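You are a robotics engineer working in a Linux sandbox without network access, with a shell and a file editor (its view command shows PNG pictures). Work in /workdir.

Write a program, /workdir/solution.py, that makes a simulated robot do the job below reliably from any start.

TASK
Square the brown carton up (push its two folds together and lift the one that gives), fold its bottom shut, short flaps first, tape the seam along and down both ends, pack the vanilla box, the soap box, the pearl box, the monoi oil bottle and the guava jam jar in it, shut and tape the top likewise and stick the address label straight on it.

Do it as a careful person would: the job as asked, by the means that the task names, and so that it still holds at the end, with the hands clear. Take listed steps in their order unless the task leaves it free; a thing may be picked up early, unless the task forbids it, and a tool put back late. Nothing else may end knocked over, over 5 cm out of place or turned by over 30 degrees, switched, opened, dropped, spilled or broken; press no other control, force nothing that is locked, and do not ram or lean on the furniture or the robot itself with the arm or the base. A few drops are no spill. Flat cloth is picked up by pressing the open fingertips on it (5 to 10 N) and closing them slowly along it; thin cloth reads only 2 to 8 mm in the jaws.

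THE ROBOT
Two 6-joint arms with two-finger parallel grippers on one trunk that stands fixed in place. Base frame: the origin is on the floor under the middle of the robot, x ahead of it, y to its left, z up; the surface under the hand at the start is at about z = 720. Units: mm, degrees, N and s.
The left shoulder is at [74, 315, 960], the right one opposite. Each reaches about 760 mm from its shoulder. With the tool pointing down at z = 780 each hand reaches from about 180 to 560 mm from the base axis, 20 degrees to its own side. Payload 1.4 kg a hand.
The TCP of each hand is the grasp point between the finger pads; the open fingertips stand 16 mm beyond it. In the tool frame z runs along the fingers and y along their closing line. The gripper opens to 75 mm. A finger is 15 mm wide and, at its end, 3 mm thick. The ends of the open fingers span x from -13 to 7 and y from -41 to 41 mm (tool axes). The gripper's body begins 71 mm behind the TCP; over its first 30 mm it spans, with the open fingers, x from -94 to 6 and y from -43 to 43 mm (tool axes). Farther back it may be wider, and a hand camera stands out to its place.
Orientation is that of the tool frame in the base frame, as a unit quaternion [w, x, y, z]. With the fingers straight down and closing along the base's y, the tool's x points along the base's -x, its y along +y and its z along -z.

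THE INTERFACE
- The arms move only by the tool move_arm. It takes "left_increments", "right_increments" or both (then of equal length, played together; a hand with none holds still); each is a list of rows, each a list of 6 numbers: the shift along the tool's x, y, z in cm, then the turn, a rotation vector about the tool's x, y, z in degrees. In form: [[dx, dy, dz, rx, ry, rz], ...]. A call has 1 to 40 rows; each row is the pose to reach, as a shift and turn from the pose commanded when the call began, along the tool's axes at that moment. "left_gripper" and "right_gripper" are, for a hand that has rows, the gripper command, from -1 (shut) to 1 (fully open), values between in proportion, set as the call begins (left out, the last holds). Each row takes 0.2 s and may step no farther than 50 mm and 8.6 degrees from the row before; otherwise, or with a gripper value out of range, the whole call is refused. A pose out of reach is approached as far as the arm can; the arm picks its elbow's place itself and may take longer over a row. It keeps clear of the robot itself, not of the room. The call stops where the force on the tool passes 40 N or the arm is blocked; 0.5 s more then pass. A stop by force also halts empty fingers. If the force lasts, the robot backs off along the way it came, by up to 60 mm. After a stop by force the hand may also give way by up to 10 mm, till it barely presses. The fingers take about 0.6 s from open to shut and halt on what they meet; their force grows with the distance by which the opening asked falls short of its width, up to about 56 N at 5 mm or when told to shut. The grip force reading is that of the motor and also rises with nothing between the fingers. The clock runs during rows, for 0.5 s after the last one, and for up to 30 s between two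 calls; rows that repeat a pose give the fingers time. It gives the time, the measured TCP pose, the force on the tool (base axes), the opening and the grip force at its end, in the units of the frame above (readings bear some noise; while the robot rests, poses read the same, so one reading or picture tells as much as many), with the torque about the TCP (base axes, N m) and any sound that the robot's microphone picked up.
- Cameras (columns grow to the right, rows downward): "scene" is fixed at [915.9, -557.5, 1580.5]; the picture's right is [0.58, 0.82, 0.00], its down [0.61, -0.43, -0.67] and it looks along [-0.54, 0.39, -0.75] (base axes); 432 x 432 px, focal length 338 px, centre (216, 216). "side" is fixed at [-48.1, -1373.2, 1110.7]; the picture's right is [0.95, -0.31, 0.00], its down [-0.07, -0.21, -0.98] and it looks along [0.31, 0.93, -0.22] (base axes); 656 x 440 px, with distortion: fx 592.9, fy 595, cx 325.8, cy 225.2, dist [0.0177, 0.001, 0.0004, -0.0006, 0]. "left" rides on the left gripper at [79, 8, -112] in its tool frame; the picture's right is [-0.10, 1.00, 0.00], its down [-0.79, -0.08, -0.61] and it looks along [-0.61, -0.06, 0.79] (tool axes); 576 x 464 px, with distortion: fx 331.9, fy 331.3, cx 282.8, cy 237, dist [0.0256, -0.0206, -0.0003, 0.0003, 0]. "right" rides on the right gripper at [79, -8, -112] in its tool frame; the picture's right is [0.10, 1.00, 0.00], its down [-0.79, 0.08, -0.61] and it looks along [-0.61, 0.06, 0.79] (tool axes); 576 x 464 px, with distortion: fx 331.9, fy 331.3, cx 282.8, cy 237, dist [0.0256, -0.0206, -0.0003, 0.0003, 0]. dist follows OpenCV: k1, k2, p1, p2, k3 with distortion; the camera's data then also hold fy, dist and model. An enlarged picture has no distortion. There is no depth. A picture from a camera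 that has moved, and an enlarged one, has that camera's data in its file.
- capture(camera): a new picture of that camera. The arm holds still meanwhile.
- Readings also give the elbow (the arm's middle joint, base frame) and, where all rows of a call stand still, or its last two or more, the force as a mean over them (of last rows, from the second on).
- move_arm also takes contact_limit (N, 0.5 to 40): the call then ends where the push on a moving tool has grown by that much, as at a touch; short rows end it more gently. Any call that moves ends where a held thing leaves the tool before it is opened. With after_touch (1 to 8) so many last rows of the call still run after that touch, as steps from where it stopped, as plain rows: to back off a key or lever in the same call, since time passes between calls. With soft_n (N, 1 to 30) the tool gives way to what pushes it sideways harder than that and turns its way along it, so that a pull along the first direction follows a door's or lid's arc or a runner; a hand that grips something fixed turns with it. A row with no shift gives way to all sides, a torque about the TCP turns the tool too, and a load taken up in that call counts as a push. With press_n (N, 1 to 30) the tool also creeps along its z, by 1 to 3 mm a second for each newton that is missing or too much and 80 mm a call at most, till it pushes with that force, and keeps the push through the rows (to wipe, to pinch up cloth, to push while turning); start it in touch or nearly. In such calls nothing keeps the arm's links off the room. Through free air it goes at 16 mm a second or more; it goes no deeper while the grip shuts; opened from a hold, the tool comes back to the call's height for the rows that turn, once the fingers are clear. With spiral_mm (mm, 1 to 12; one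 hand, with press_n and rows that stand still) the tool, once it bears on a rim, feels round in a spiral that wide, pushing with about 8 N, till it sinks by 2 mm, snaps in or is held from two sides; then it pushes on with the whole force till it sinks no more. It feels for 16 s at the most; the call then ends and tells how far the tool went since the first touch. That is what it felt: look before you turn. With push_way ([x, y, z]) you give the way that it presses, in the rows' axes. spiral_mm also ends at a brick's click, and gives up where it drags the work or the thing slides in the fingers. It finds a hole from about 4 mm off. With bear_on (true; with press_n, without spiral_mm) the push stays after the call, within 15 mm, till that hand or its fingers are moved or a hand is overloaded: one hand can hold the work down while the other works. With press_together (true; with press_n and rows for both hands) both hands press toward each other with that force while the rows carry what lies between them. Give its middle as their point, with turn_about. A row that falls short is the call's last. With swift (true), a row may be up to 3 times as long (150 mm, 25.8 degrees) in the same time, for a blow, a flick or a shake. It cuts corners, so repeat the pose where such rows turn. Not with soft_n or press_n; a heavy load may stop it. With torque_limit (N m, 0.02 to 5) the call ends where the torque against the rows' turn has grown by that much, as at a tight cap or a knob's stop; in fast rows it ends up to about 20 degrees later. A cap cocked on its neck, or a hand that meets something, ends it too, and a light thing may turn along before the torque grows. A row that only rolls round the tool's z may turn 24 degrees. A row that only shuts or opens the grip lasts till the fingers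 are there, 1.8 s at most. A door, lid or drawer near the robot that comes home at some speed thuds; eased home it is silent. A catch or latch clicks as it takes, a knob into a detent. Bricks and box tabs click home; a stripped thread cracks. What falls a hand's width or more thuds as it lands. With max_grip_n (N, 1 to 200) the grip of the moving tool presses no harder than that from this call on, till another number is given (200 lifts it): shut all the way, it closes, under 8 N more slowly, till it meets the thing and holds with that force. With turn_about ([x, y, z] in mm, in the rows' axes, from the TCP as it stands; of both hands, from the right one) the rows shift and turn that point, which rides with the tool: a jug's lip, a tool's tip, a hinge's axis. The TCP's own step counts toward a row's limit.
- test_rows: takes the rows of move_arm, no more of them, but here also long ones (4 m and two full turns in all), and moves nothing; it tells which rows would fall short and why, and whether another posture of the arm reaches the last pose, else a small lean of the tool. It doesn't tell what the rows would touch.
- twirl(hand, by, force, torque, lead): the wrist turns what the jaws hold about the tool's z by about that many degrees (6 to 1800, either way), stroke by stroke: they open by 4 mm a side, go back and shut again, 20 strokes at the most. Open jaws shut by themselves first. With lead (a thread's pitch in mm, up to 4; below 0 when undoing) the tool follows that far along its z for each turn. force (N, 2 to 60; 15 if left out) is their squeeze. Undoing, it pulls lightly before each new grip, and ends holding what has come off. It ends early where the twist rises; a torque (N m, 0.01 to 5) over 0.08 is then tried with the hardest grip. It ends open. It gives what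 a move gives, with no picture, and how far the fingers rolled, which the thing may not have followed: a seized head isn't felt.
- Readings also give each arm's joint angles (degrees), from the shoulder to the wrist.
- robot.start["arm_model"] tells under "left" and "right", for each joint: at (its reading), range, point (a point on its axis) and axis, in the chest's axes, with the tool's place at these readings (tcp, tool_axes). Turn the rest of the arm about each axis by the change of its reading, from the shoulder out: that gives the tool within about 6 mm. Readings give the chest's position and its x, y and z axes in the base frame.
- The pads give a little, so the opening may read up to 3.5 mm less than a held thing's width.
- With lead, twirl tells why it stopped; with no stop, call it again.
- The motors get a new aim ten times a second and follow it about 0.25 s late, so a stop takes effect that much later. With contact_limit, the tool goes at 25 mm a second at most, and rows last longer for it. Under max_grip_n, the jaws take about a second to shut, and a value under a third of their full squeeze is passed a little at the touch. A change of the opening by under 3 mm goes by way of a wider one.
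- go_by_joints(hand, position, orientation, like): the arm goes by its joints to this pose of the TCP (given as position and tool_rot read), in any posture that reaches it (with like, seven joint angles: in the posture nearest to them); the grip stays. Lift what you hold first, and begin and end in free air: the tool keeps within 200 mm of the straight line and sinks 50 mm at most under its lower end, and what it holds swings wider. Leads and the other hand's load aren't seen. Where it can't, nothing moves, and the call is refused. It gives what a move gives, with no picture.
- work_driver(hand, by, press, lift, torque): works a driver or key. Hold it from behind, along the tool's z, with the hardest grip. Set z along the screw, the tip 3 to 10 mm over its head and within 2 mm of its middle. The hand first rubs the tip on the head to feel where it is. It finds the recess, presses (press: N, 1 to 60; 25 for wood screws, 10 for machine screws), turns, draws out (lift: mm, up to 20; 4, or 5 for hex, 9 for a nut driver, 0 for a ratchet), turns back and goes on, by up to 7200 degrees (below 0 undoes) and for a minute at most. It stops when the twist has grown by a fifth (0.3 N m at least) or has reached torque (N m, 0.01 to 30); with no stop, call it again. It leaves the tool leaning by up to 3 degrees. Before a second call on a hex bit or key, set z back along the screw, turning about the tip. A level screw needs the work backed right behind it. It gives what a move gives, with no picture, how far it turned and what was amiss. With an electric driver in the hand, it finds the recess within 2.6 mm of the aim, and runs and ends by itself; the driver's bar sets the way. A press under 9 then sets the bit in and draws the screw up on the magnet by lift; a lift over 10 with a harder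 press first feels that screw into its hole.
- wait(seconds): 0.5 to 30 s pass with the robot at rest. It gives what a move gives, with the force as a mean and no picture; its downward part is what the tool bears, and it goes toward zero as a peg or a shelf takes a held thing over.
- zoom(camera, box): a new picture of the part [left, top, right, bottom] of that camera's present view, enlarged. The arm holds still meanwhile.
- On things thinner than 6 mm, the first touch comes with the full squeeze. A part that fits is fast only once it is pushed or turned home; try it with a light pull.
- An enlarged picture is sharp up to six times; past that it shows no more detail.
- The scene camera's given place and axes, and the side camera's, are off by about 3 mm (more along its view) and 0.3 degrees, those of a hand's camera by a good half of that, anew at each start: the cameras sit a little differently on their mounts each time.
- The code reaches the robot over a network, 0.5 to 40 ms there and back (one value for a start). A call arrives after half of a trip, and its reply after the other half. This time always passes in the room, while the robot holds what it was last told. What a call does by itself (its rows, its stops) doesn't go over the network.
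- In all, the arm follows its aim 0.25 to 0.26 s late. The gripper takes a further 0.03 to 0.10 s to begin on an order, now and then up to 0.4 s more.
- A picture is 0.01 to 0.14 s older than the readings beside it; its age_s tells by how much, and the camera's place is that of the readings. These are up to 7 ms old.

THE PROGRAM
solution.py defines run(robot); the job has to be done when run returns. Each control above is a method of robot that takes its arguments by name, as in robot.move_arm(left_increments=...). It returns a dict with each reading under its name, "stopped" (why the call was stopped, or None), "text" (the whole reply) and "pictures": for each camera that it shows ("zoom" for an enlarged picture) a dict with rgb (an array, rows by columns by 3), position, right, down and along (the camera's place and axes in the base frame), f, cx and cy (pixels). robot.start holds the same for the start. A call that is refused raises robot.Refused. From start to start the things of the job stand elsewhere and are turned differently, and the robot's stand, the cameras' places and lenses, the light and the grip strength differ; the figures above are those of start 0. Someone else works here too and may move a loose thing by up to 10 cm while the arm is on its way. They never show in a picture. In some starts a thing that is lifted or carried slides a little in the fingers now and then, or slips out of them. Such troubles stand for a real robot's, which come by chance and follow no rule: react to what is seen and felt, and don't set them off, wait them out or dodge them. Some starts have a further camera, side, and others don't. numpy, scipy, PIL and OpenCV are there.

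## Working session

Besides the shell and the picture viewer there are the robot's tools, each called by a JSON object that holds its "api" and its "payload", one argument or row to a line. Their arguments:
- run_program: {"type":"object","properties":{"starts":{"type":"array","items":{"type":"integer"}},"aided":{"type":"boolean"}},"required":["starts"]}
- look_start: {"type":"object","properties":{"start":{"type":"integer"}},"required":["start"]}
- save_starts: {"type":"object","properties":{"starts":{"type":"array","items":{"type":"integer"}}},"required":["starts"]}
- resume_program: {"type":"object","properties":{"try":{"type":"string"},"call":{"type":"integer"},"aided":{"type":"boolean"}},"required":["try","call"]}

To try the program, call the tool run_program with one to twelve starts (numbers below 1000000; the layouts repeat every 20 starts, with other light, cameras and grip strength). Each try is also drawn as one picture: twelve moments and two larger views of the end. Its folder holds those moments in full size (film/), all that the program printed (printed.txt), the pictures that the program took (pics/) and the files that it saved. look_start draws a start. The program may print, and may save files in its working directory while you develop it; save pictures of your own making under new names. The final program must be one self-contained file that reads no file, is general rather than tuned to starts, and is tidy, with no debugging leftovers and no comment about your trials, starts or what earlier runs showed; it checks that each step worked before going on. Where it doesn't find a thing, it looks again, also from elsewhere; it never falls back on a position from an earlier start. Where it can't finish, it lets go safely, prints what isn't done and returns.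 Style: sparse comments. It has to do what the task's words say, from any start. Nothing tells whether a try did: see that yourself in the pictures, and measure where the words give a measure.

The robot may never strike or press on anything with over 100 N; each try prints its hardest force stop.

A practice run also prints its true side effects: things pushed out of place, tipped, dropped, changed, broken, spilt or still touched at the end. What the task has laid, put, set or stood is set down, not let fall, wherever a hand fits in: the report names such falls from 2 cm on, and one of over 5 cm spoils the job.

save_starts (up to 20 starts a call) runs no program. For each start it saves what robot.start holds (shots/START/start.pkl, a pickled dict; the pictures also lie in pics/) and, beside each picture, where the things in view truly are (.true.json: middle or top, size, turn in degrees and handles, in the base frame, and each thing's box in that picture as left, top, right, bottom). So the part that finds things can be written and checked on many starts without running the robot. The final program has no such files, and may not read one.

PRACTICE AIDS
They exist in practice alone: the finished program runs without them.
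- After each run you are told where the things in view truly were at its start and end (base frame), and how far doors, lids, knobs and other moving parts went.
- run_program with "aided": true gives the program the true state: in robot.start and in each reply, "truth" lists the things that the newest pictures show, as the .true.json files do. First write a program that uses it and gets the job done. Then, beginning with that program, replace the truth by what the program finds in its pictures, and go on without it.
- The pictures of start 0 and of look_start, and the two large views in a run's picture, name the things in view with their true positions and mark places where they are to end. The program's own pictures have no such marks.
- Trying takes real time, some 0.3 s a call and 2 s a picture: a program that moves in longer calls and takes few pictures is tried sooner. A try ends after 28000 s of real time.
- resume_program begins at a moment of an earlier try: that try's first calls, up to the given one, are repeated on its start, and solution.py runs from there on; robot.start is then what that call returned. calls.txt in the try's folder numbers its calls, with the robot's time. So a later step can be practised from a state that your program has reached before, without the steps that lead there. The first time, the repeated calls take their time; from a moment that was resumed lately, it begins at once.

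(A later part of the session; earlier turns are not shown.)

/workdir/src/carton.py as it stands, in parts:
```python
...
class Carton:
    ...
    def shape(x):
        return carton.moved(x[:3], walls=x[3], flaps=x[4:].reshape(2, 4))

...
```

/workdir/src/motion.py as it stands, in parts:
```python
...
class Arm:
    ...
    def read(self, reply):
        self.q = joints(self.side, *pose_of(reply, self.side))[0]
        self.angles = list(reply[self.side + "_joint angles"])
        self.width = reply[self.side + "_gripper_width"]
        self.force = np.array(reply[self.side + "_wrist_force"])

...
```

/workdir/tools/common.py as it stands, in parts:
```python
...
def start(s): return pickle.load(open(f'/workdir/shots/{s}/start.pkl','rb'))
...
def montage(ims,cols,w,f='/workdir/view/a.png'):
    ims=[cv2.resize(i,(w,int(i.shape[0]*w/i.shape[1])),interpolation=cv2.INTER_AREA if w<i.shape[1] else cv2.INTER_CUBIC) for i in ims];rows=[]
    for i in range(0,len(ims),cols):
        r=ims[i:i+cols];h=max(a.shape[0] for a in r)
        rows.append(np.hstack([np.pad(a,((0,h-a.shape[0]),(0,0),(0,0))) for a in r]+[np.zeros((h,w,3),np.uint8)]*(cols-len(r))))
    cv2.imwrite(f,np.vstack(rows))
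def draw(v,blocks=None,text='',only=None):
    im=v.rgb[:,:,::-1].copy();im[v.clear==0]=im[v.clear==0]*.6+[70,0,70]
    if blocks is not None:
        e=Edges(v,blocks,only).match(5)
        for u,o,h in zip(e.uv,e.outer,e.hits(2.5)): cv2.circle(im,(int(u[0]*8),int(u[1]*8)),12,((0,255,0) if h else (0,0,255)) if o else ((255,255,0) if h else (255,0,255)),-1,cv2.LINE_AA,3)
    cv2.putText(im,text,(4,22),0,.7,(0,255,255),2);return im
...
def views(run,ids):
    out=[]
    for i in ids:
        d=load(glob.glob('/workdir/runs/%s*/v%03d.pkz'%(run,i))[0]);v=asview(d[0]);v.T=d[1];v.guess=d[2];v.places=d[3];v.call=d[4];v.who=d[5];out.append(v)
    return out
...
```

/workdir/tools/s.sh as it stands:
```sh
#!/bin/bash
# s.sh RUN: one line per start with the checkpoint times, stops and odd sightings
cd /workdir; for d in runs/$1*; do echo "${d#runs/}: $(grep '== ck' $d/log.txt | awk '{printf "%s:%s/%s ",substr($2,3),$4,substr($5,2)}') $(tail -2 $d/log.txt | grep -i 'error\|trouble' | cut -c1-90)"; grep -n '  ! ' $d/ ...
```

```bash
cd /workdir; cat src/pack.py src/dev.py src/exp.py
```

```text
# Packing and labelling

FLOOR = TABLE + 6
# For each thing: its place in the carton and how far it leans as it goes in, then the height, width and force of the grip
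SLOTS = {
    "vanilla box": ((48, -45, -11), 21, 36, 20),
    "soap box": ((78, 40, 12), 21, 46, 20),
    "pearl box": ((78, -30, -9), 23, 52, 20),
    "monoi oil bottle": ((-2, -45, -8), 60, 36, 30),
    "guava jam jar": ((15, -2, 0), 57, 38, 30),
}


def good_grasp(name, place, pitch, along, skew=0):
    return vec(*place[:2], TABLE + SLOTS[name][1]) + along * rz(place[2]) @ X, down(place[2] + skew, pitch)


def opening(name, skew=0):
    return 75 if skew else min(SLOTS[name][2] + 24, 75)


def slot_path(carton, name, pitch, along, turn, tilt):
    """From above the flaps down to the thing's place; it enters near the middle and tilted, for the sake of reach."""
    (a, b, lean), height, width, _ = SLOTS[name]
    a, b = a + along, b - height * np.sin(np.radians(lean))
    height += FLOOR - TABLE + width / 2 * np.sin(np.radians(abs(lean)))

    def pose(a, b, up, tilt):
        return carton.floor(a, b, height + up), rz(carton.yaw) @ rx(lean * (up < 100)) @ down(turn, pitch + tilt)

    return [pose(a + 1.2 * tilt, 0, 215, tilt), pose(a + tilt, 0.2 * b, 145, 0.7 * tilt), pose(a + 0.5 * tilt, 0.8 * b, 78, 0.3 * tilt),
            pose(a, b, 20, 0), pose(a, b, 0, 0)]


def gapes(view, carton):
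    """Whether the carton is open at the top, where a shut one is evenly bright."""
    points = np.array([carton.top(a, b, FLAP) for a in range(-105, 106, 15) for b in (-70, -55, -40, 40, 55, 70)])
    light = view.at(cv2.GaussianBlur(np.float32(view.rgb), (0, 0), 2), points).sum(1)[view.at(view.clear, points) > 0]
    return len(light) < 20 or np.percentile(light, 15) < 0.62 * np.percentile(light, 85)


def label_grasp(place, turn, roll, inward=12, up=1.0):
    return tip(vec(*place[:2], TABLE + 75 + up) + rz(place[2]) @ X * (inward - 57), down(place[2] + turn, 60) @ rz(roll))


# The label hangs from the fingers: its far end touches first, then it is bowed down. Along, height and pitch.
LAYING = ((-25, 110, 62), (-25, 80, 62), (-25, 66, 62), (-32, 55, 62), (-42, 42, 62), (-50, 26, 60), (-54, 16, 56))
LEAVING = ((-62, 15, 56), (-70, 16, 56), (-80, 18, 56), (-105, 22, 56))
LABEL_B = 37


def label_pose(carton, turn, roll, a, height, pitch):
    return tip(carton.top(a, LABEL_B, height), down(carton.yaw + turn, pitch) @ rz(roll), TIP * X)


def dab_pose(carton, way, lean, turn, height, a=28, b=LABEL_B):
    return touching(carton.top(a, b, height), leaning(carton.yaw + way, lean) @ down(carton.yaw + turn), Z)


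class Packer(Taper):
    def plan_pick(self, side, name, *grip):
        """The heading from which the thing is best gripped so, and the room that leaves."""
        def score(yaw):
            pose = good_grasp(name, vec(*place[:2], yaw), *grip)
            return self.room({side: [pose, hover(pose), shifted(pose, 70 * Z)]}, opening(name, *grip[2:]), ("table", name), True)

        place, period = self.places[name], KINDS[name].period
        return self.choose(score, place[2] + np.arange(0, 360, period) if period else heading(place - base(side)) + vec(0, 25, -25, 50, -50, 75, -75))

    def plan_slot(self, carton, side, name, pitch, along):
        panels = carton.blocks()[:8]

        def score(turn, tilt):
            return self.room({side: slot_path(carton, name, pitch, along, turn, tilt)}, SLOTS[name][2] + 8, alone=True, also=panels) + 8

        return self.choose(score, (0,), (0, 12, 24), cost=lambda turn, tilt: 0.1 * tilt)

    def grips(self, name):
        """The pitches and the shifts along the thing with which it may be gripped."""
        if name == "vanilla box":
            return (30, 38, 46), (0, 12)
        return ((40, 34, 46), (-6, -14)) if KINDS[name].period else ((4, 10, -2), (0,))

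    def slot_room(self, carton, side, *names):
        for name in names:
            yield self.choose(lambda *grip: self.plan_slot(carton, side, name, *grip)[1], *self.grips(name))[1]

    def plan_pack(self, side, name):
        def score(*grip):
            yield self.plan_pick(side, name, *grip)[1]
            yield self.plan_slot(self.carton, side, name, *grip)[1]

        return self.choose(score, *self.grips(name))

    def take_good(self, side, name, grip):
        self.places[name][2] = self.plan_pick(side, name, *grip)[0][0]
        return self.pick(side, name, lambda place: good_grasp(name, place, *grip), opening(name, *grip[2:]), *SLOTS[name][2:])

    def restage(self, side, name):
        """Moves a thing to where it can be gripped as its place in the carton needs; closing jaws turn what lies askew."""
        def score(x, y, turn):
            self.places[name] = place = vec(x, y, heading(vec(x, y, 0) - base(side)) + turn)
            pose = good_grasp(name, place, *grip[:2])
            yield self.distance(placed(KINDS[name].filling, *standing(place)), (name,)) - 10
            yield self.room({side: [pose, shifted(pose, 100 * Z)]}, 70, ("table", name), True)
            yield self.plan_pack(side, name)[1]

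        start, long = self.places[name], KINDS[name].size[0] > 100
        grip = self.choose(lambda *grip: self.plan_pick(side, name, *grip)[1], (10, 20, 30, 40, 47), (0, -25, 25, -45)[:4 * long or 1], (0, -15, 15, -30, 30)[:5 * long or 1],
                           cost=lambda pitch, along, skew: 0.1 * (pitch + abs(along) + 2 * abs(skew)))[0]
        next(score(*self.choose(score, self.edge + vec(45, 80, 120, 160, 200, 250), SIGN[side] * vec(330, 280, 380, 430, 230, 480, 530, 180), (0, 30, -30))[0]))
        place, self.places[name] = self.places[name], start
        if self.take_good(side, name, grip):
            self.put(side, name, place, opening(name))
            return True

    def stow(self, side, name, grip):
        def plan():
            option = self.plan_slot(self.carton, side, name, *grip)[0]
            return {side: slot_path(self.carton, name, *grip, *option)[0]}, option

        option = self.approach(plan, None)
        path = slot_path(self.carton, name, *grip, *option)
        self.go(side, path[0])
        self.settle(side)
        self.go(side, path[1:4], speed=80)
        self.lower(side, path[4], SLOTS[name][2] + 8)
        self.go(side, path[3::-1], speed=100)

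    def pack(self, side, name):
        staged = 0
        for _ in range(10):
            grip, room = self.plan_pack(side, name)
            try:
                if room < 3 - 4 * staged:
                    staged += bool(self.restage(side, name))
                elif self.take_good(side, name, grip):
                    return self.stow(side, name, grip)
            except Slipped:
                self.find_dropped(side, name)
        raise Trouble("the %s is not packed" % name)

    def turn_over(self):
        for _ in range(3):
            self.turn_carton(OVER, lambda carton: self.slot_room(carton, "right", "vanilla box"),
                             self.edge_range(400, 110), (-40, 0, -80, 40), (0, 10, -10))
            self.carton.flaps[1] = 90
            self.see_carton(loose=(1.5, 8, 1))
            if gapes(self.zoom(self.carton.centre, 290), self.carton):
                return
            self.note_carton(self.carton.moved(stance="legs", flaps=self.carton.flaps[::-1]))
        raise Trouble("the carton does not turn over")

    def pack_all(self):
        """The right hand puts the vanilla box at the far end; the carton is then turned about for the left hand."""
        names = list(SLOTS)
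        for side, some, yaw in (("right", names[:1], 0), ("left", names[1:], -180)):
            s = SIGN[side]
            self.note_carton(self.carton.facing(yaw))
            self.bring(lambda carton: self.slot_room(carton, side, *some[::-1]),
                       self.edge_range(400, 100), s * vec(100, 60, 140, 20, -20, 180), -s * vec(30, 20, 40, 10, 50), lift=0)
            for name in some:
                self.pack(side, name)

    def to_short(self):
        self.bring(self.short_room, self.edge_range(400, 95), (0, 30, -30, 60, -60), (-90, -80, -100), lift=0)

    def plan_dab(self, carton, turn, roll):
        lefts = [label_pose(carton, turn, roll, *at) for at in (LAYING[-1], LEAVING[-1])]
        ranges = (90, 120, 60), (36,), (60, 30, 90)
        return self.choose(lambda *option: self.room({"left": lefts, "right": [dab_pose(carton, *option, h) for h in (0, 0)]}, {"left": 10, "right": 0}) - 10,
                           *ranges, enough=10)

    def plan_label(self, carton):
        def score(turn, roll):
            grasp = label_grasp(self.places["label"], turn, roll)
            yield self.room({"left": [grasp, hover(grasp), shifted(grasp, 120 * Z)]}, 22, ("label", "table", "carton"), True, [carton.bulk()])
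            yield self.room({"left": [label_pose(carton, turn, roll, *at) for at in LAYING[::3] + LEAVING[-1:]]}, 10, alone=True)
            yield self.plan_dab(carton, turn, roll)[1]

        return self.choose(score, (0, -12, 12), (90, -90), enough=10, cost=lambda turn, roll: 0.3 * abs(turn) + (roll < 0))

    def to_label(self):
        self.note_carton(self.carton.facing(0))
        if self.plan_label(self.carton)[1] < 5:
            self.turn_carton(SLIDE, lambda carton: [self.plan_label(carton.moved(flaps=self.carton.flaps))[1] + 3],
                             self.edge_range(430, 110), (40, 0, 80, -40, 120), (-15, -5, -25, 5))
            self.carton.flaps[:] = 90
            self.see_carton(loose=(1, 1, 1))

    def take_label(self):
        for _ in range(4):
            turn, roll = self.plan_label(self.carton)[0]
            self.arrive({"left": hover(label_grasp(self.places["label"], turn, roll))}, 22)
            if self.see_thing("left", "label"):
                break
        place = self.places["label"]
        self.go("left", label_grasp(place, turn, roll, -15, 4), speed=80)
        self.settle("left")
        self.go("left", label_grasp(place, turn, roll), speed=40)
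        self.settle("left")
        self.grip("left", 0, 30)
        self.go("left", [label_grasp(place, turn, roll, *at) for at in ((9, 16), (2, 41), (-18, 120))], speed=35)
        self.left.held = beads((0, 0, 10), vec(80, 0, -67) @ down(0, 60) @ rz(roll), 30)
        return turn, roll

    def lay_label(self, turn, roll):
        """Lays the label on a long flap; the right hand holds it there while the left draws out of the glue."""
        self.approach(lambda: ({"left": label_pose(self.carton, turn, roll, *LAYING[0])}, None), None, loose=(1, 1, 1))
        carton = self.carton
        self.go("left", label_pose(carton, turn, roll, *LAYING[1]))
        self.settle("left")
        self.go("left", [label_pose(carton, turn, roll, *at) for at in LAYING[2:]], speed=30, hold=1)
        self.left.held = NOTHING
        dab = self.plan_dab(carton, turn, roll)[0]
        self.travel("right", dab_pose(carton, *dab, 45, b=-20), 0)
        self.go("right", [dab_pose(carton, *dab, 35), dab_pose(carton, *dab, 12)], speed=80)
        self.settle("right")
        self.right.push = -8 * Z, TIP
        self.go("right", dab_pose(carton, *dab, 0), speed=30, hold=2)
        self.grip("left", 10)
        self.go("left", [label_pose(carton, turn, roll, *at) for at in LEAVING], speed=20)
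        self.go("left", shifted(self.left.aim, rz(carton.yaw) @ vec(-10, 60, 50)))
        self.home("left")
        self.relax()
        self.go("right", dab_pose(carton, *dab, 70))
        self.home("right")

    def press_label(self, place):
        def pose(option, height, along):
            return dab_pose(self.carton, *option, height, a + along, b)

        a, b, _ = (place - self.carton.place) * [1, 1, 0] @ rz(self.carton.yaw)
        option = self.choose(lambda *option: self.room({"right": [pose(option, height, along) for height in (0, 45) for along in (-48, 48)]}, alone=True),
                             (90, 60, 30), (36,), (60, 30, 90))[0]
        self.travel("right", pose(option, 45, 48), 0)
        for along in np.linspace(48, -48, 6):
            self.go("right", pose(option, 12, along), speed=80)
            self.right.push = -6 * Z, TIP
            self.go("right", pose(option, 0, along), speed=30, hold=2)
            self.relax()
            self.go("right", pose(option, 15, along))
        self.go("right", pose(option, 70, -48))
        self.home()

    def label(self):
        for _ in range(3):
            self.lay_label(*self.take_label())
            middle = self.carton.top(0, LABEL_B, 0)
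            views = [self.zoom(middle, 170), self.look("left", middle, 300, 0, -10)]
            self.home()
            place, quality = find(views, "label", (*middle[:2], self.carton.yaw), (60, 60, 180), middle[2] - 75)
            if quality > FOUND:
                self.press_label(place)
                if abs(wrap(place[2] - self.carton.yaw, 90)) > 10:
                    raise Trouble("the label is askew")
                return
        raise Trouble("the label is not on the carton")

    def give_up(self):
        """Takes the hands off the work, puts back what they hold and clears them away."""
        self.relax()
        for side, arm in self.arm.items():
            self.go(side, shifted(arm.pose, 50 * Z), None if arm.load else max(arm.width, 30), speed=60)
        for side, arm in self.arm.items():
            if arm.load:
                self.put(side, arm.thing, self.gun_rest if arm.thing == "tape gun" else self.places[arm.thing], 75)
        self.home()


import time, pickle, sys, zlib, traceback
np.set_printoptions(precision=1, suppress=True, linewidth=220)
LOG = open('log.txt', 'w')
def log(*a): print(*a, file=LOG, flush=True)
STD = ('position','tool_rot','wrist_force','moment','gripper_width','finger_force','joint angles','elbow','chest','clock','allow a turn','mean force','stops so far')
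TRUTH = {}
NOW = {'clock': 0, 'n': 0, 'truth': [], 'shot': 0, 'ang': {}}
VIEWS = []
def I(v): return ','.join('%d' % round(x) for x in np.ravel(v))
class Counted:
    def __init__(self, robot): self.r = robot; self.see(robot.start)
    def see(self, r):
        NOW['clock'] = r.get('clock', NOW['clock'])
        if 'truth' in r: NOW['truth'] = r['truth']
        for t in r.get('truth', []): TRUTH[t['name']] = dict(t, n=NOW['n'])
    def __getattr__(self, k):
        a = getattr(self.r, k)
        if k in ('start', 'Refused'): return a
        def f(*x, **kw):
            NOW['n'] += 1
            r = a(*x, **kw); self.see(r)
            e = [l for l in r['text'].split('\n') if l and not any(k in l.split(':')[0] for k in STD)]
            if e and k not in ('zoom', 'capture'): log('  !', r['clock'], [x[:160] for x in e])
            return r
        return f
import types
sys.modules['sol'] = _M = types.ModuleType('sol')
for _c in [c for c in list(globals().values()) if isinstance(c, type) and c.__module__ == Arm.__module__]: _c.__module__ = 'sol'; setattr(_M, _c.__name__, _c)
def keep(name, obj):
    open(name + '.pkz', 'wb').write(zlib.compress(pickle.dumps(obj), 1))
def plain(v): return dict(v.__dict__, maps={})
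def changes():
    out = []
    for t in sorted(NOW['truth'], key=lambda t: t['name']):
        w = t['name'].split()
        if w[0] == 'brown' and len(w) > 2: n, v, tol = ''.join(x[0] for x in w[2:]), vec(t.get('now', 0)), 1.5
        elif 'centre' in t: n, v, tol = w[0][:4], vec(*t['centre'], t.get('yaw', 0), t.get('tilt', 0)), 2.5
        else: continue
        if n not in ('lw', 'bw') and (n not in NOW['ang'] or abs(NOW['ang'][n] - v).max() > tol): NOW['ang'][n] = v; out.append(n + '=' + I(v))
    return ' '.join(out)
def hook(cls, name, after):
    old = getattr(cls, name)
    def new(self, *a, **k):
        r = old(self, *a, **k); after(self, r, a, k); return r
    setattr(cls, name, new)
def caller():
    return '/'.join('/'.join(f.name for f in traceback.extract_stack()[:-1] if f.name not in ('new', 'go', 'caller', '<lambda>', 'run', 'play', '<listcomp>', '<module>', 'moved_', 'chose_', 'saw_', 'shot_') and f.name[0] != '_' and 'run' not in f.name and f.name != 'main').split('/')[-2:])
def moved_(g, r, a, k):
    k = dict(k, **dict(zip(SIGN, a)))
    lead = lambda m: np.linalg.norm(m.told[0] - forward(m.side, m.q)[0])
    log('m%d t%d' % (NOW['n'], NOW['clock']), caller(), *['%s e%s F%s' % (s[0], I(m.miss), I(m.force)) + ' w%d' % m.width * (len(m.held) > 0) + ' L%d' % lead(m) * int(lead(m) > 80) for s, m in g.arm.items() if k.get(s) is not None], roller_true(g), changes() if not roller_true(g) else re.sub(r'blue=\S* ?', '', changes()))
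def shot_(g, r, a, k):
    NOW['shot'] += 1; r.id = NOW['shot']; r.arms = {s: (m.pose, m.hold, m.width, m.aim) for s, m in g.arm.items()}
    keep('v%03d' % r.id, (plain(r), dict(TRUTH), g.carton and g.carton.__dict__, dict(g.places), NOW['n'], caller()))
def chose_(g, r, a, k):
    if not any(f.name in ('lookout', 'plan_roller', 'make_room', 'choose', 'plan_turn', 'short_room', 'slot_room', 'tape_room') for f in traceback.extract_stack()): log('  choose', caller(), [I(x) if not isinstance(x, (str, tuple)) else x for x in r[0]], '%.0f' % r[1])
SHARES = []
def saw_(g, r, a, k):
    c = g.carton; s = '/'.join('%d' % (100 * x) for x in SHARES); SHARES.clear(); log('  SAW v%d' % NOW['shot'], s, c.stance, c.place, 'w%.0f' % c.walls, I(c.flaps[0]), I(c.flaps[1]), 'off %.0f' % r, changes())
hook(Mover, 'grip', lambda g, r, a, k: a[1] == 0 and log('  grip %s %.1f' % (a[0], r)))
hook(Mover, 'move', moved_); hook(Looker, 'zoom', shot_); hook(Looker, 'shoot', shot_); hook(Mover, 'choose', chose_); hook(Bench, 'see_carton', saw_)
def _spy(name, fmt):
    old = globals()[name]
    def new(*a, **k):
        r = old(*a, **k); log('  ' + name, fmt(r, a)); return r
    globals()[name] = new
_fit = fit_carton
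def fit_carton(*a, **k):
    r = _fit(*a, **k); SHARES.append(r[1]); return r
_spy('find', lambda r, a: '%s %s %.2f v%s' % (a[1], r[0], r[1], [getattr(v, 'id', 0) for v in a[0]]))
STEPS = [s for _, ss in STAGES for s in ss]
def play(cls, robot, steps, resume=None):
    """steps: names of methods (or (name, args)); resume: (run, index) goes on after that many steps."""
    first = 0
    if resume:
        state, NOW_, T = pickle.loads(zlib.decompress(open('/workdir/runs/%s/ck%02d.pkz' % resume, 'rb').read()))
        NOW.update(NOW_); TRUTH.update(T); first = resume[1]
        g = cls.__new__(cls); g.__dict__.update(state); g.robot = Counted(robot); g.take(robot.start)
        for o, d in ((g, dict(gun_rest=g.places['tape gun'], gun_fell=False)), (g.left, dict(gripped=0, unsure=False)), (g.right, dict(gripped=0, unsure=False))):
            for a, b in d.items(): o.__dict__.setdefault(a, b)
    else: g = cls(Counted(robot))
    try:
        for k, step in list(enumerate(steps))[first:]:
            name, *args = step if isinstance(step, tuple) else (step,)
            t = time.process_time(); log('== %d %s' % (k, name))
            name(g) if callable(name) else getattr(g, name)(*args)
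            keep('ck%02d' % (k + 1), ({a: b for a, b in g.__dict__.items() if a != 'robot'}, NOW, TRUTH))
            log('== ck%02d call %d t%d cpu %.0f %s' % (k + 1, NOW['n'], NOW['clock'], time.process_time() - t, time.strftime('%H:%M:%S')))
    except Exception:
        log(traceback.format_exc()[-900:]); print(traceback.format_exc()[-200:])
        try: g.give_up()
        except Exception: log(traceback.format_exc()[-900:])
    return g
def gun_true(t, R0):
    from scipy.optimize import least_squares
    c, h = vec(*t['centre']), vec(*t['handles'][0])
    def f(r):
        R = from_rotvec(r) @ R0
        return np.r_[R @ vec(-94, -15, 0) - (h - c), np.degrees(np.arccos(R[2, 2])) - t['tilt'], wrap(heading(R[:, 0]) - t['yaw']) * np.hypot(*R[:2, 0])]
    R = from_rotvec(least_squares(f, np.zeros(3)).x) @ R0
    return c - R @ vec(0, 0, 29), R
def roller_true(g):
    """true roller in the true carton's frame, its bank, and the roller as reckoned in the reckoned carton's frame"""
    if not (g.right.laden and 'blue tape gun' in TRUTH and 'brown carton' in TRUTH): return ''
    c, pose, hold, t = g.carton, g.right.pose, g.right.hold, TRUTH['brown carton']
    p, R = pose[0] + pose[1] @ hold[0], pose[1] @ hold[1]
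    if R[2, 0] > -0.5: return ''
    pt, Rt = gun_true(TRUTH['blue tape gun'], R)
    yaw = c.yaw + wrap(t['yaw'] - c.yaw, 180); b = rz(yaw) @ Y; s = np.sign((vec(*t['centre']) - c.centre) @ b)
    ct = c.moved(np.r_[(vec(*t['centre']) - s * (rz(yaw) @ vec(-85 * np.cos(np.radians(c.walls)), 87, 0)))[:2], yaw])
    return 'T[%s b%d] R[%s]' % (I((pt + Rt @ ROLLER - ct.top(0, 0, 0)) @ rz(yaw)), round(np.degrees(np.arcsin(Rt[2, 2]))), I((p + R @ ROLLER - c.top(0, 0, 0)) @ rz(c.yaw)))
hook(Taper, 'see_gun', lambda g, r, a, k: log('  GUN v%d q%.2f' % (NOW['shot'], r), roller_true(g)))
def run(robot):
    log(time.strftime('%H:%M:%S'))
    g=play(Packer,robot,STEPS)
```

```bash
cd /workdir; tools/s.sh 064 200 6; ls runs/064_start24 | head -30; cat tools/common.py; cat tools/m.py
```

```text
064_start21: 01:48/82 02:89/170 03:111/198 04:136/250 05:149/275 06:233/430 07:256/463 08:392/664 09:406/678 10:430/729 11:459/793 12:686/1193 13:686/1193 14:732/1273  
631:  ! 1063.7 ['stopped in row 5 (right hand): the force on the tool passed its limit at 40 N (the readings are from after the stop); the commanded pose is now the measured one']
635:  ! 1067.4 ['stopped in row 1 (right hand): the force on the tool passed its limit at 41 N (the readings are from after the stop); the commanded pose is now the measured one']
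74:  SAW v32 97/97 lying [ 355.  -159.5   -1.7] w94 -3,0,-1,-2 1,-2,-2,-1 off 14 
716:  SAW v126 90 upright [407.3 -51.2  13. ] w89 90,90,90,90 90,90,90,90 off 15 
064_start23: 01:52/84 02:83/159 03:105/187 04:130/241 05:159/289  
190:  SAW v56 84/85/72/69/69 legs [ 455.9 -131.3   -0.5] w92 60,93,53,90 5,1,-2,-1 off 100 
196:  SAW v60 83/89/75/71 legs [ 456.4 -131.2   -0.5] w92 60,93,53,90 5,1,9,-1 off 100 
202:  SAW v64 83/83/69/69/69 legs [ 456.1 -131.1   -0.6] w92 60,92,53,89 5,1,-2,-1 off 100 
208:  SAW v68 84/85/71/70/70 legs [ 455.9 -131.1   -0.6] w92 60,92,53,89 5,1,-2,-1 off 100 
064_start24: 01:50/77 02:81/153 03:110/196 04:134/250 05:148/277 06:234/438 07:255/474  
240:  ! 457.6 ['stopped in row 5 (left hand): the arm was blocked (hand on something outside); the commanded pose is now the measured one']
271:  ! 504.3 ["right hand out of reach, approached as far as the arm can: row 5 (row 5: the arm would meet the robot's body; short by 5.0 mm and 0.0 degrees)"]
289:  ! 524.2 ['stopped in row 13 (right hand): the force on the tool passed its limit at 42 N (the readings are from after the stop); the commanded pose is now the measured on']
291:  ! 529.5 ['stopped in row 24 (right hand): the arm was blocked (hand on something outside); the commanded pose is now the measured one']
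293:  ! 533.5 ['stopped in row 10 (right hand): the force on the tool passed its limit at 43 N (the readings are from after the stop); the commanded pose is now the measured on']
68:  SAW v29 87/88 lying [ 506.5 -132.1    0.1] w93 0,0,0,-1 0,0,0,-2 off 13 
95:  SAW v36 96/95 legs [411.7   0.9  92.1] w93 0,2,0,-2 -1,0,1,1 off 100 
227:  SAW v54 86 legs [ 429.2 -141.4    4.2] w93 90,90,90,90 0,1,0,0 off 12 
247:  SAW v63 16/51/56/5/76 upright [ 424.4 -138.9    6.4] w92 1,2,1,-1 90,90,90,90 off 100 
299:  SAW v70 22/78 upright [ 455.7  -99.9 -174.4] w93 -2,-1,5,0 90,90,90,90 off 54 
309:  SAW v74 75 upright [ 462.8  -89.7 -174.3] w92 0,-1,-3,1 90,90,90,90 off 12 
064_start27: 01:48/77 02:89/166 03:118/209 04:143/261 05:158/290 06:241/445 07:269/499  
101:  SAW v39 92/94 legs [399.4  -2.7  91. ] w93 4,4,-2,2 0,1,1,0 off 100 
258:  SAW v66 80/79 upright [417.7 -39.2  -0.9] w87 1,3,2,0 90,90,90,90 off 100 
390:  SAW v92 75/84 upright [424.3  99.3 -31.2] w87 -1,1,4,3 90,90,90,90 off 100 
396:  SAW v96 82/84 upright [423.1  99.7 -30.9] w86 -1,0,3,4 90,90,90,90 off 100 
402:  SAW v100 81/84 upright [423.9  99.7 -30.8] w86 -1,0,3,4 90,90,90,90 off 100 
408:  SAW v104 84/88 upright [423.2 100.8 -30.8] w86 -1,0,3,4 90,90,90,90 off 100 
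064_start29: 01:50/87 02:80/164 03:109/207 04:133/259 05:146/284 06:255/489 07:278/528 08:420/745 09:434/761 10:459/813 11:501/877 12:610/1056 13:632/1083 14:683/1171  
67:  SAW v29 96/95 lying [443.9  61.2  21.1] w92 0,0,-1,-3 -2,0,-1,-2 off 13 
94:  SAW v36 89/90 legs [379.3  -1.3  90.6] w91 -3,1,1,0 0,2,0,-1 off 100 
322:  SAW v76 90 upright [409.6 101.  -30.8] w88 0,-1,2,4 90,90,90,90 off 10 
361:  SAW v82 48/81 upright [436.   86.6 -22.3] w88 -2,-4,2,2 90,90,90,90 off 30 
523:  SAW v118 76/76 upright [438.5 -91.   10.2] w91 10,80,11,88 90,90,90,90 off 13 
064_start31: 01:50/84 02:81/159 03:102/188 04:128/247 05:142/274 06:227/440 07:250/476 08:432/747 09:446/764 10:471/824 11:500/896  
446:  ! 744.5 ['the left forearm leant on something, up to 20 N', 'stopped in row 1 (left hand): the arm was blocked (forearm on something outside); the commanded pose is now the measured one']
605:  ! 1044.0 ["right hand out of reach, approached as far as the arm can: row 1 (row 1: the arm can't take that pose from this posture; short by 0.0 mm and 3.0 degrees)"]
750:  ! 1278.7 ['stopped in row 5 (right hand): the force on the tool passed its limit at 40 N (the readings are from after the stop); the commanded pose is now the measured one']
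755:  ! 1282.7 ['stopped in row 1 (right hand): the arm was blocked (hand on something outside); the commanded pose is now the measured one']
839:  ! 1416.0 ['right hand out of reach, approached as far as the arm can: row 33 (row 33: the arm is stretched; short by 7.0 mm and 2.0 degrees)']
840:  ! 1416.7 ['right hand out of reach, approached as far as the arm can: row 1 (row 1: the arm is stretched; short by 11.0 mm and 2.0 degrees)']
68:  SAW v29 93/93 lying [366.1 -86.8  -3.5] w94 0,2,0,-1 0,0,-1,-1 off 12 
389:  SAW v92 22/77 upright [370.8  49.8 -66.9] w87 2,-2,-3,1 90,90,90,90 off 20 
calls.txt
ck01.pkz
ck02.pkz
ck03.pkz
ck04.pkz
ck05.pkz
ck06.pkz
ck07.pkz
film
film.png
log.txt
pics
printed.txt
solution.py
v001.pkz
v002.pkz
v003.pkz
v004.pkz
v005.pkz
v006.pkz
v007.pkz
v008.pkz
v009.pkz
v010.pkz
v011.pkz
v012.pkz
v013.pkz
v014.pkz
v015.pkz
v016.pkz
import pickle,json,glob,sys,os,zlib,time
for _f in 'core body motion see carton eyes things work fold tape pack job'.split():
    if os.path.exists(f'/workdir/src/{_f}.py'): exec(compile(open(f'/workdir/src/{_f}.py').read(),_f+'.py','exec'))
STEPS=[s for _,ss in STAGES for s in ss]
np.set_printoptions(precision=1,suppress=True,linewidth=200)
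def start(s): return pickle.load(open(f'/workdir/shots/{s}/start.pkl','rb'))
def truth(s):
    T={}
    for c in ['scene','left','right','side']:
        f=f'/workdir/shots/{s}/pics/000_{c}.true.json'
        if os.path.exists(f):
            for t in json.load(open(f))['things']: T.setdefault(t['name'],t)
    return T
def flat(T):
    if 'brown carton' in T: t=T['brown carton'];return vec(*t['centre'][:2],t['yaw']+90)
    t=T['brown carton back wall'];a=t['axis'];yaw=np.degrees(np.arctan2(-a[1],-a[0]))
    return vec(*(vec(*t['centre'])+rz(yaw)@vec(0,170,-10))[:2],yaw)
def load(f): return pickle.loads(zlib.decompress(open(f,'rb').read()))
def asview(d):
    v=View.__new__(View);v.__dict__.update(d);v.maps={};return v
def montage(ims,cols,w,f='/workdir/view/a.png'):
    ims=[cv2.resize(i,(w,int(i.shape[0]*w/i.shape[1])),interpolation=cv2.INTER_AREA if w<i.shape[1] else cv2.INTER_CUBIC) for i in ims];rows=[]
    for i in range(0,len(ims),cols):
        r=ims[i:i+cols];h=max(a.shape[0] for a in r)
        rows.append(np.hstack([np.pad(a,((0,h-a.shape[0]),(0,0),(0,0))) for a in r]+[np.zeros((h,w,3),np.uint8)]*(cols-len(r))))
    cv2.imwrite(f,np.vstack(rows))
def draw(v,blocks=None,text='',only=None):
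    im=v.rgb[:,:,::-1].copy();im[v.clear==0]=im[v.clear==0]*.6+[70,0,70]
    if blocks is not None:
        e=Edges(v,blocks,only).match(5)
        for u,o,h in zip(e.uv,e.outer,e.hits(2.5)): cv2.circle(im,(int(u[0]*8),int(u[1]*8)),12,((0,255,0) if h else (0,0,255)) if o else ((255,255,0) if h else (255,0,255)),-1,cv2.LINE_AA,3)
    cv2.putText(im,text,(4,22),0,.7,(0,255,255),2);return im
GUNS={0:(424,-371,10),1:(374,-421,10),5:(435,-401,17)}
def trueplace(T,name):
    t=T.get({'label':'address label','tape gun':'blue tape gun'}.get(name,name))
    return None if t is None else vec(*t['centre'][:2],t['yaw']+90*(name=='label'))
def drawthing(im,v,name,place,col=(0,255,255)):
    for sh,pts in KINDS[name].parts: cv2.polylines(im,[cv2.convexHull(np.int32(8*v.project(stood(pts+TABLE*Z,place[None])[0])))],True,col,1,cv2.LINE_AA,3)
def views(run,ids):
    out=[]
    for i in ids:
        d=load(glob.glob('/workdir/runs/%s*/v%03d.pkz'%(run,i))[0]);v=asview(d[0]);v.T=d[1];v.guess=d[2];v.places=d[3];v.call=d[4];v.who=d[5];out.append(v)
    return out
def ascarton(d):
    c=Carton.__new__(Carton);c.__dict__.update(d);return c
def trueflaps(T,c):
    out=np.full(4,np.nan)
    for n,t in T.items():
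        if n.endswith('flap') and t['pivot'][2]>c.centre[2]+20:
            d=vec(*t['pivot'])-c.centre;out[np.argmax([unit(d*[1,1,0])@c.outward(k) for k in range(4)])]=t['now']
    return out
def groups(run):
    V=views(run,sorted(int(f[-7:-4]) for f in glob.glob('/workdir/runs/%s*/v*.pkz'%run)));G=[]
    for v in V:
        if 'see_carton' not in v.who or 'look' in v.who: continue
        if v.name=='scene':G.append([v])
        elif G:G[-1].append(v)
    return G
#!/usr/bin/env python3
"""montage: m.py RUN(or 'last') pattern cols width [slice]"""
import sys,glob,cv2,numpy as np,os
run=sys.argv[1]
run=sorted(glob.glob('/workdir/runs/*'))[-1] if run=='last' else sorted(glob.glob(f'/workdir/runs/{run}*'))[-1]
fs=[]
for pat in sys.argv[2].split(','): fs+=sorted(glob.glob(f'{run}/{pat}'))
fs=[f for f in fs if f.endswith(('.png','.jpg'))]
cols=int(sys.argv[3]);w=int(sys.argv[4])
if len(sys.argv)>5: fs=eval('fs['+sys.argv[5]+']') if ':' in sys.argv[5] else [fs[i] for i in eval('['+sys.argv[5]+']')]
ims=[]
if not fs: cv2.imwrite("/workdir/view/a.png",np.zeros((8,8,3),np.uint8));sys.exit("no pictures")
for f in fs:
    im=cv2.imread(f);h=int(im.shape[0]*w/im.shape[1])
    im=cv2.resize(im,(w,h),interpolation=cv2.INTER_AREA if w<im.shape[1] else cv2.INTER_CUBIC)
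    cv2.putText(im,os.path.basename(f)[:-4],(3,14),0,0.45,(0,255,255),1);ims.append(im)
rows=[]
for i in range(0,len(ims),cols):
    r=ims[i:i+cols];h=max(a.shape[0] for a in r)
    r=[np.pad(a,((0,h-a.shape[0]),(0,0),(0,0))) for a in r]+[np.zeros((h,w,3),np.uint8)]*(cols-len(r))
    rows.append(np.hstack(r))
cv2.imwrite('/workdir/view/a.png',np.vstack(rows));print(run,len(fs),np.vstack(rows).shape)
```

```bash
cd /workdir; sed -n 226,260p runs/064_start24/log.txt | cut -c1-220; echo; sed -n 180,212p runs/064_start23/log.txt | cut -c1-200
```

```text
m230 t436 home/travel l e0,-1,0 F0,1,1  
  SAW v54 86 legs [ 429.2 -141.4    4.2] w93 90,90,90,90 0,1,0,0 off 12 
m232 t438 arrive/travel r e0,0,-1 F2,0,3  
== ck06 call 234 t438 cpu 10 02:22:27
== 6 turn_over
  choose approach/plan ['440', '-40', '0'] 14
m235 t445 arrive/travel r e-1,-1,0 F1,0,0  
m236 t449 arrive/travel l e3,3,0 F-1,0,1  
  SAW v59 84 legs [ 430.  -138.9    3. ] w93 89,90,88,90 -1,0,2,-1 off 3 
m240 t451 turn_carton/follow l e2,1,1 F-1,0,2 r e0,-1,0 F0,-1,2  
m241 t452 turn_carton/settle l e-2,0,-4 F0,0,0 r e-1,1,-2 F0,-2,1  
m242 t453 turn_carton/settle l e0,0,0 F1,-1,-1 r e-2,1,-1 F-2,2,1  
m243 t454 turn_carton/follow l e3,2,4 F-2,4,1 r e1,-3,0 F2,-3,-1  brow=430,-52,861,-177,90
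m244 t455 turn_carton/follow l e2,0,5 F-2,8,1 r e0,-1,0 F0,-7,-1  
  ! 457.6 ['stopped in row 5 (left hand): the arm was blocked (hand on something outside); the commanded pose is now the measured one']
m245 t457 turn_carton/follow l e0,0,0 F0,0,1 r e0,0,0 F0,0,0  brow=417,-51,861,-174,90
m246 t459 turn_over/turn_carton l e0,-7,2 F2,-1,-1 r e-2,5,0 F-2,2,0  
m248 t466 arrive/travel l e0,0,2 F-2,2,-3  
m250 t469 home/travel l e10,1,-6 F1,1,-1  
m251 t471 arrive/travel r e-4,-2,4 F0,-2,-3  
m253 t474 home/travel r e1,-2,-1 F0,0,0  
  SAW v63 16/51/56/5/76 upright [ 424.4 -138.9    6.4] w92 1,2,1,-1 90,90,90,90 off 100 
== ck07 call 255 t474 cpu 7 02:23:33
== 7 pack_all
  choose pack_all/bring ['430', '-100', '30'] 14
  choose pack/plan_pack ['46', '0'] -76
  choose pack/restage ['47', '0', '30'] 18
  choose pack/restage ['355', '-330', '0'] 14
  choose take_good/plan_pick ['265'] 18
m256 t482 arrive/travel r e4,7,-3 F-6,2,1  guid=880,-480,722,-6,0 red=505,-919,744,0,0
  find vanilla box [ 599.1 -631.4  266.1] 0.54 v[65]
m258 t483 take_good/pick r e6,11,-3 F-4,3,1  
m259 t484 pick/settle r e0,0,-3 F1,0,0  
m260 t485 pick/settle r e-4,3,-8 F4,-1,-2  
m261 t486 take_good/pick r e-2,2,-1 F-3,2,2  

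m191 t347 pick/settle r e1,-1,0 F-3,0,1  
m192 t347 pick/settle r e-2,3,-3 F3,-2,-1  
  grip right 21.9
m194 t350 fetch_gun/pick r e-2,3,-7 F-2,1,-5 w21  blue=589,-351,787,20,0
m195 t351 fetch_gun/pick r e0,3,-7 F0,0,-6 w21  blue=591,-351,846,20,0
m196 t359 arrive/travel r e0,2,-5 F-5,2,-7 w21 T[143,3,63 b-7] R[137,3,65] 
m197 t361 arrive/travel l e0,3,2 F-2,4,-2 T[143,3,63 b-7] R[137,3,66] 
m200 t365 arrive/travel l e-1,-3,1 F1,-3,2 T[142,3,63 b-7] R[138,3,66] 
m202 t372 home/travel r e-1,0,0 F1,-1,-3 w21  blue=271,-444,1007,25,12
m203 t375 home/travel l e1,0,0 F1,-1,0  
  SAW v56 84/85/72/69/69 legs [ 455.9 -131.3   -0.5] w92 60,93,53,90 5,1,-2,-1 off 100 
m205 t385 arrive/travel r e-3,1,5 F1,0,-3 w21 T[149,-5,76 b0] R[143,1,77] 
m206 t389 arrive/travel l e-1,0,3 F-2,6,-2 T[149,-5,76 b0] R[143,2,77] 
m209 t393 arrive/travel l e0,-1,-1 F-1,-2,0 T[148,-4,75 b0] R[143,2,77] 
m211 t400 home/travel r e-1,1,0 F2,-1,-3 w21  blue=271,-443,1004,25,14
m212 t402 home/travel l e-2,-1,-2 F1,2,0  
  SAW v60 83/89/75/71 legs [ 456.4 -131.2   -0.5] w92 60,93,53,90 5,1,9,-1 off 100 
m214 t411 arrive/travel r e-1,1,2 F-5,2,-6 w21 T[152,13,73 b-5] R[144,0,74] 
m215 t416 arrive/travel l e-1,1,3 F0,0,0 T[152,13,73 b-5] R[145,0,74] 
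m218 t419 arrive/travel l e0,-2,0 F1,-2,2 T[152,13,73 b-5] R[145,1,74] 
m220 t426 home/travel r e0,0,-1 F1,-1,-4 w21  blue=272,-443,1002,25,17
m221 t429 home/travel l e0,-1,0 F0,0,-1  
  SAW v64 83/83/69/69/69 legs [ 456.1 -131.1   -0.6] w92 60,92,53,89 5,1,-2,-1 off 100 
m223 t439 arrive/travel r e-2,1,5 F1,-2,-3 w21 T[151,13,75 b-5] R[144,1,77] 
m224 t443 arrive/travel l e0,2,2 F-2,5,-1 T[151,13,75 b-5] R[144,1,77] 
m227 t447 arrive/travel l e1,-1,1 F0,-2,2 T[151,13,75 b-5] R[144,1,76] 
m229 t454 home/travel r e0,0,0 F2,-2,-3 w21  blue=272,-444,1003,25,17
m230 t457 home/travel l e-1,-1,-1 F1,0,1  
  SAW v68 84/85/71/70/70 legs [ 455.9 -131.1   -0.6] w92 60,92,53,89 5,1,-2,-1 off 100 
Traceback (most recent call last):
  File "solution.py", line 2463, in play
    name(g) if callable(name) else getattr(g, name)(*args)
                                   ~~~~~~~~~~~~~~~~^^^^^^^
```

```bash
cd /workdir; cat > /tmp/a.py <<'E'
exec(open('tools/common.py').read())
V=views('064_start24',range(56,65))
montage([draw(v,None,'%d %s'%(v.id,v.who)) for v in V],3,480)
E
python3 /tmp/a.py
```

```text
(no output)
```

View /workdir/view/a.png

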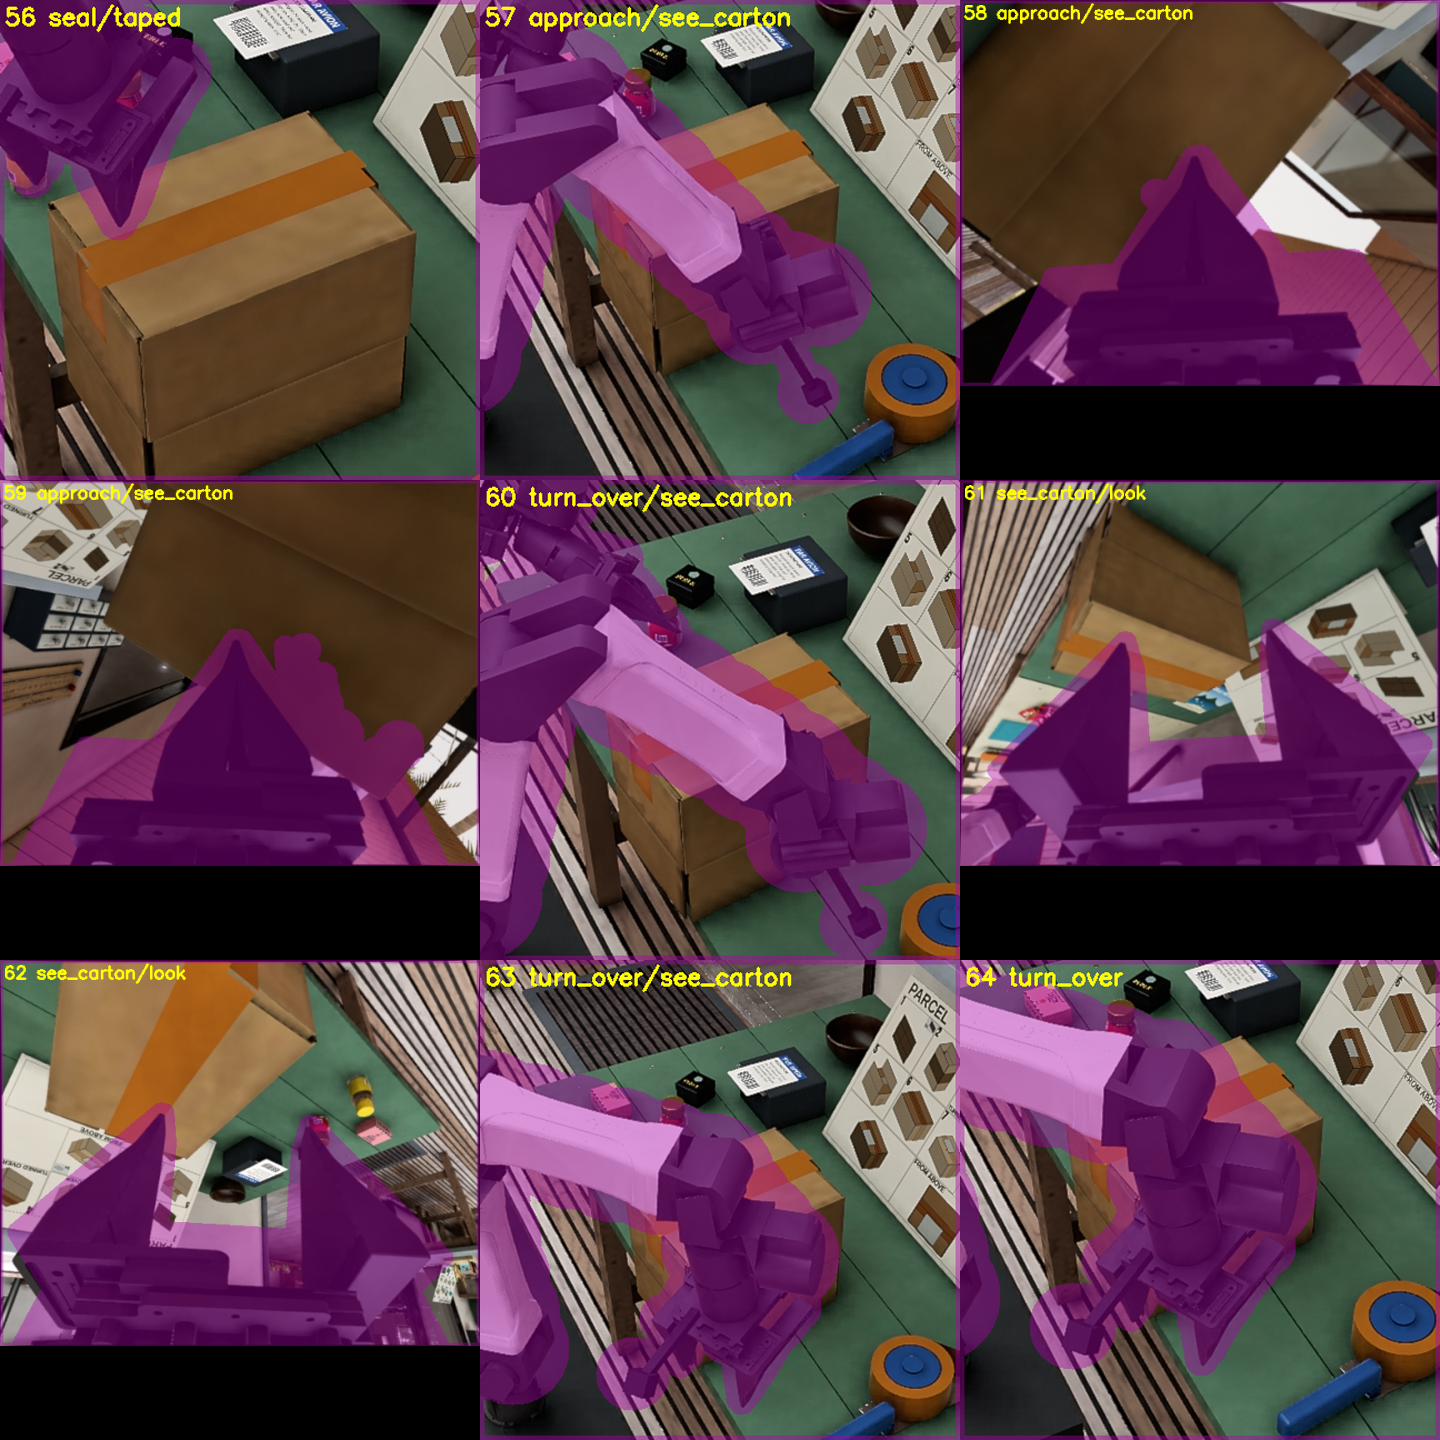

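```bash
cd /workdir; ls shots; cat > /tmp/a.py <<'E'
exec(open('tools/common.py').read())
for s in sorted(map(int,os.listdir('shots'))):
    p=start(s)['pictures'];q=p['scene'];print(s,np.array(q['position']),np.array(q['along']).round(2).tolist(),q['rgb'].shape[:2],round(q['f']), np.array(p['side']['position']) if 'side' in p else '')
for r in sorted(glob.glob('runs/06[1-4]*')):
    v=views(r[5:],[1])[0];print(r,v.p)
E
python3 /tmp/a.py; sed -n 243,246p runs/064_start24/calls.txt | cut -c1-1500
```

```text
0
1
10
11
12
13
14
15
16
17
18
19
2
3
4
5
6
7
8
9
0 [ 915.9 -557.5 1580.5] [-0.54, 0.39, -0.75] (432, 432) 338 [  -48.1 -1373.2  1110.7]
1 [ 977.2 -423.  1587.4] [-0.62, 0.25, -0.74] (432, 432) 345 [ -74.2 -920.7 1316.6]
2 [ 863.6  439.5 1745.1] [-0.41, -0.33, -0.85] (432, 432) 324 [ 102.  1042.1 1234. ]
3 [ 239.6  536.3 1738.2] [0.29, -0.49, -0.82] (432, 432) 383 [-106. -822. 1282.]
4 [ 882.7  544.3 1549. ] [-0.43, -0.54, -0.73] (432, 432) 388 [  -75.7 -1013.2  1202.1]
5 [ 575.7 -800.4 1638.8] [-0.31, 0.54, -0.78] (432, 432) 371 [  197.6 -1074.2  1206.7]
6 [ 826.4  623.7 1607.5] [-0.37, -0.54, -0.75] (432, 432) 396 [ -188.1 -1153.3  1375.7]
7 [ 196.7  566.7 1756. ] [0.3, -0.51, -0.81] (432, 432) 423 [ -109.9 -1251.1  1421. ]
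8 [ 355.1  793.2 1561.4] [0.18, -0.7, -0.69] (432, 432) 422 [-206.5 1598.6 1268.8]
9 [ 982.3  190.3 1724. ] [-0.57, -0.11, -0.81] (432, 432) 318 [ -10.9 -864.4 1319.9]
10 [  212.2 -1002.5  1391.1] [0.2, 0.78, -0.59] (432, 432) 447 [-158.8 1493.9 1304.3]
11 [ 864.5 -474.1 1689.4] [-0.45, 0.34, -0.82] (432, 432) 356 [ 176.7  931.4 1076. ]
12 [1222.     2.  1595.2] [-0.72, 0.05, -0.7] (432, 432) 287 [-263.4 1172.5 1133.9]
13 [  32.1 -449.4 1683.5] [0.29, 0.49, -0.82] (432, 432) 375 [  81.1  996.5 1293.5]
14 [1073.7  -97.6 1558.9] [-0.69, 0.08, -0.72] (432, 432) 316 [  83.  -878.9 1183.6]
15 [ 841.2 -503.6 1597.4] [-0.42, 0.42, -0.8] (432, 432) 358 [   3.9 1298.8 1246.1]
16 [ 989.8 -425.2 1619.3] [-0.57, 0.36, -0.74] (432, 432) 328 [  -99.9 -1238.2  1271.7]
17 [ 743.   717.9 1583. ] [-0.36, -0.59, -0.73] (432, 432) 428 [ 193.3  968.6 1189.1]
18 [ 816.6 -573.9 1620.4] [-0.47, 0.48, -0.74] (432, 432) 325 [-194.7 1257.2 1185.1]
19 [ 242.6 -646.  1674. ] [0.31, 0.5, -0.81] (432, 432) 526 [  110.8 -1291.5  1237.4]
runs/061_start0 [ 915.9 -557.5 1580.5]
runs/061_start1 [ 977.2 -423.  1587.4]
runs/061_start11 [ 864.5 -474.1 1689.4]
runs/061_start13 [  32.1 -449.4 1683.5]
runs/061_start15 [ 841.2 -503.6 1597.4]
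runs/061_start3 [ 239.6  536.3 1738.2]
runs/061_start4 [ 882.7  544.3 1549. ]
runs/061_start5 [ 575.7 -800.4 1638.8]
runs/061_start7 [ 196.7  566.7 1756. ]
runs/061_start9 [ 982.3  190.3 1724. ]
runs/062_start20 [ 827.   348.6 1677.1]
runs/062_start21 [ -18.5 -895.  1407.8]
runs/062_start23 [  36.  -760.9 2012. ]
runs/062_start24 [  -21.2 -1102.5  1830.6]
runs/062_start25 [ 129.7 -636.3 1788.7]
runs/062_start27 [ -208.6 -1446.4  1872.4]
runs/062_start29 [ 594.2 -735.1 1572.6]
runs/062_start31 [ 989.8   65.1 1728. ]
runs/063_start22 [1059.3  720.5 1921.3]
runs/063_start24 [  -21.2 -1102.5  1830.6]
runs/063_start25 [ 129.7 -636.3 1788.7]
runs/063_start29 [ 594.2 -735.1 1572.6]
runs/064_start21 [ -18.5 -895.  1407.8]
runs/064_start23 [  36.  -760.9 2012. ]
runs/064_start24 [  -21.2 -1102.5  1830.6]
runs/064_start27 [ -208.6 -1446.4  1872.4]
runs/064_start29 [ 594.2 -735.1 1572.6]
runs/064_start31 [ 989.8   65.1 1728. ]
243 454.4 s move_arm
244 455.5 s move_arm
245 457.6 s move_arm
246 459.5 s move_arm
```

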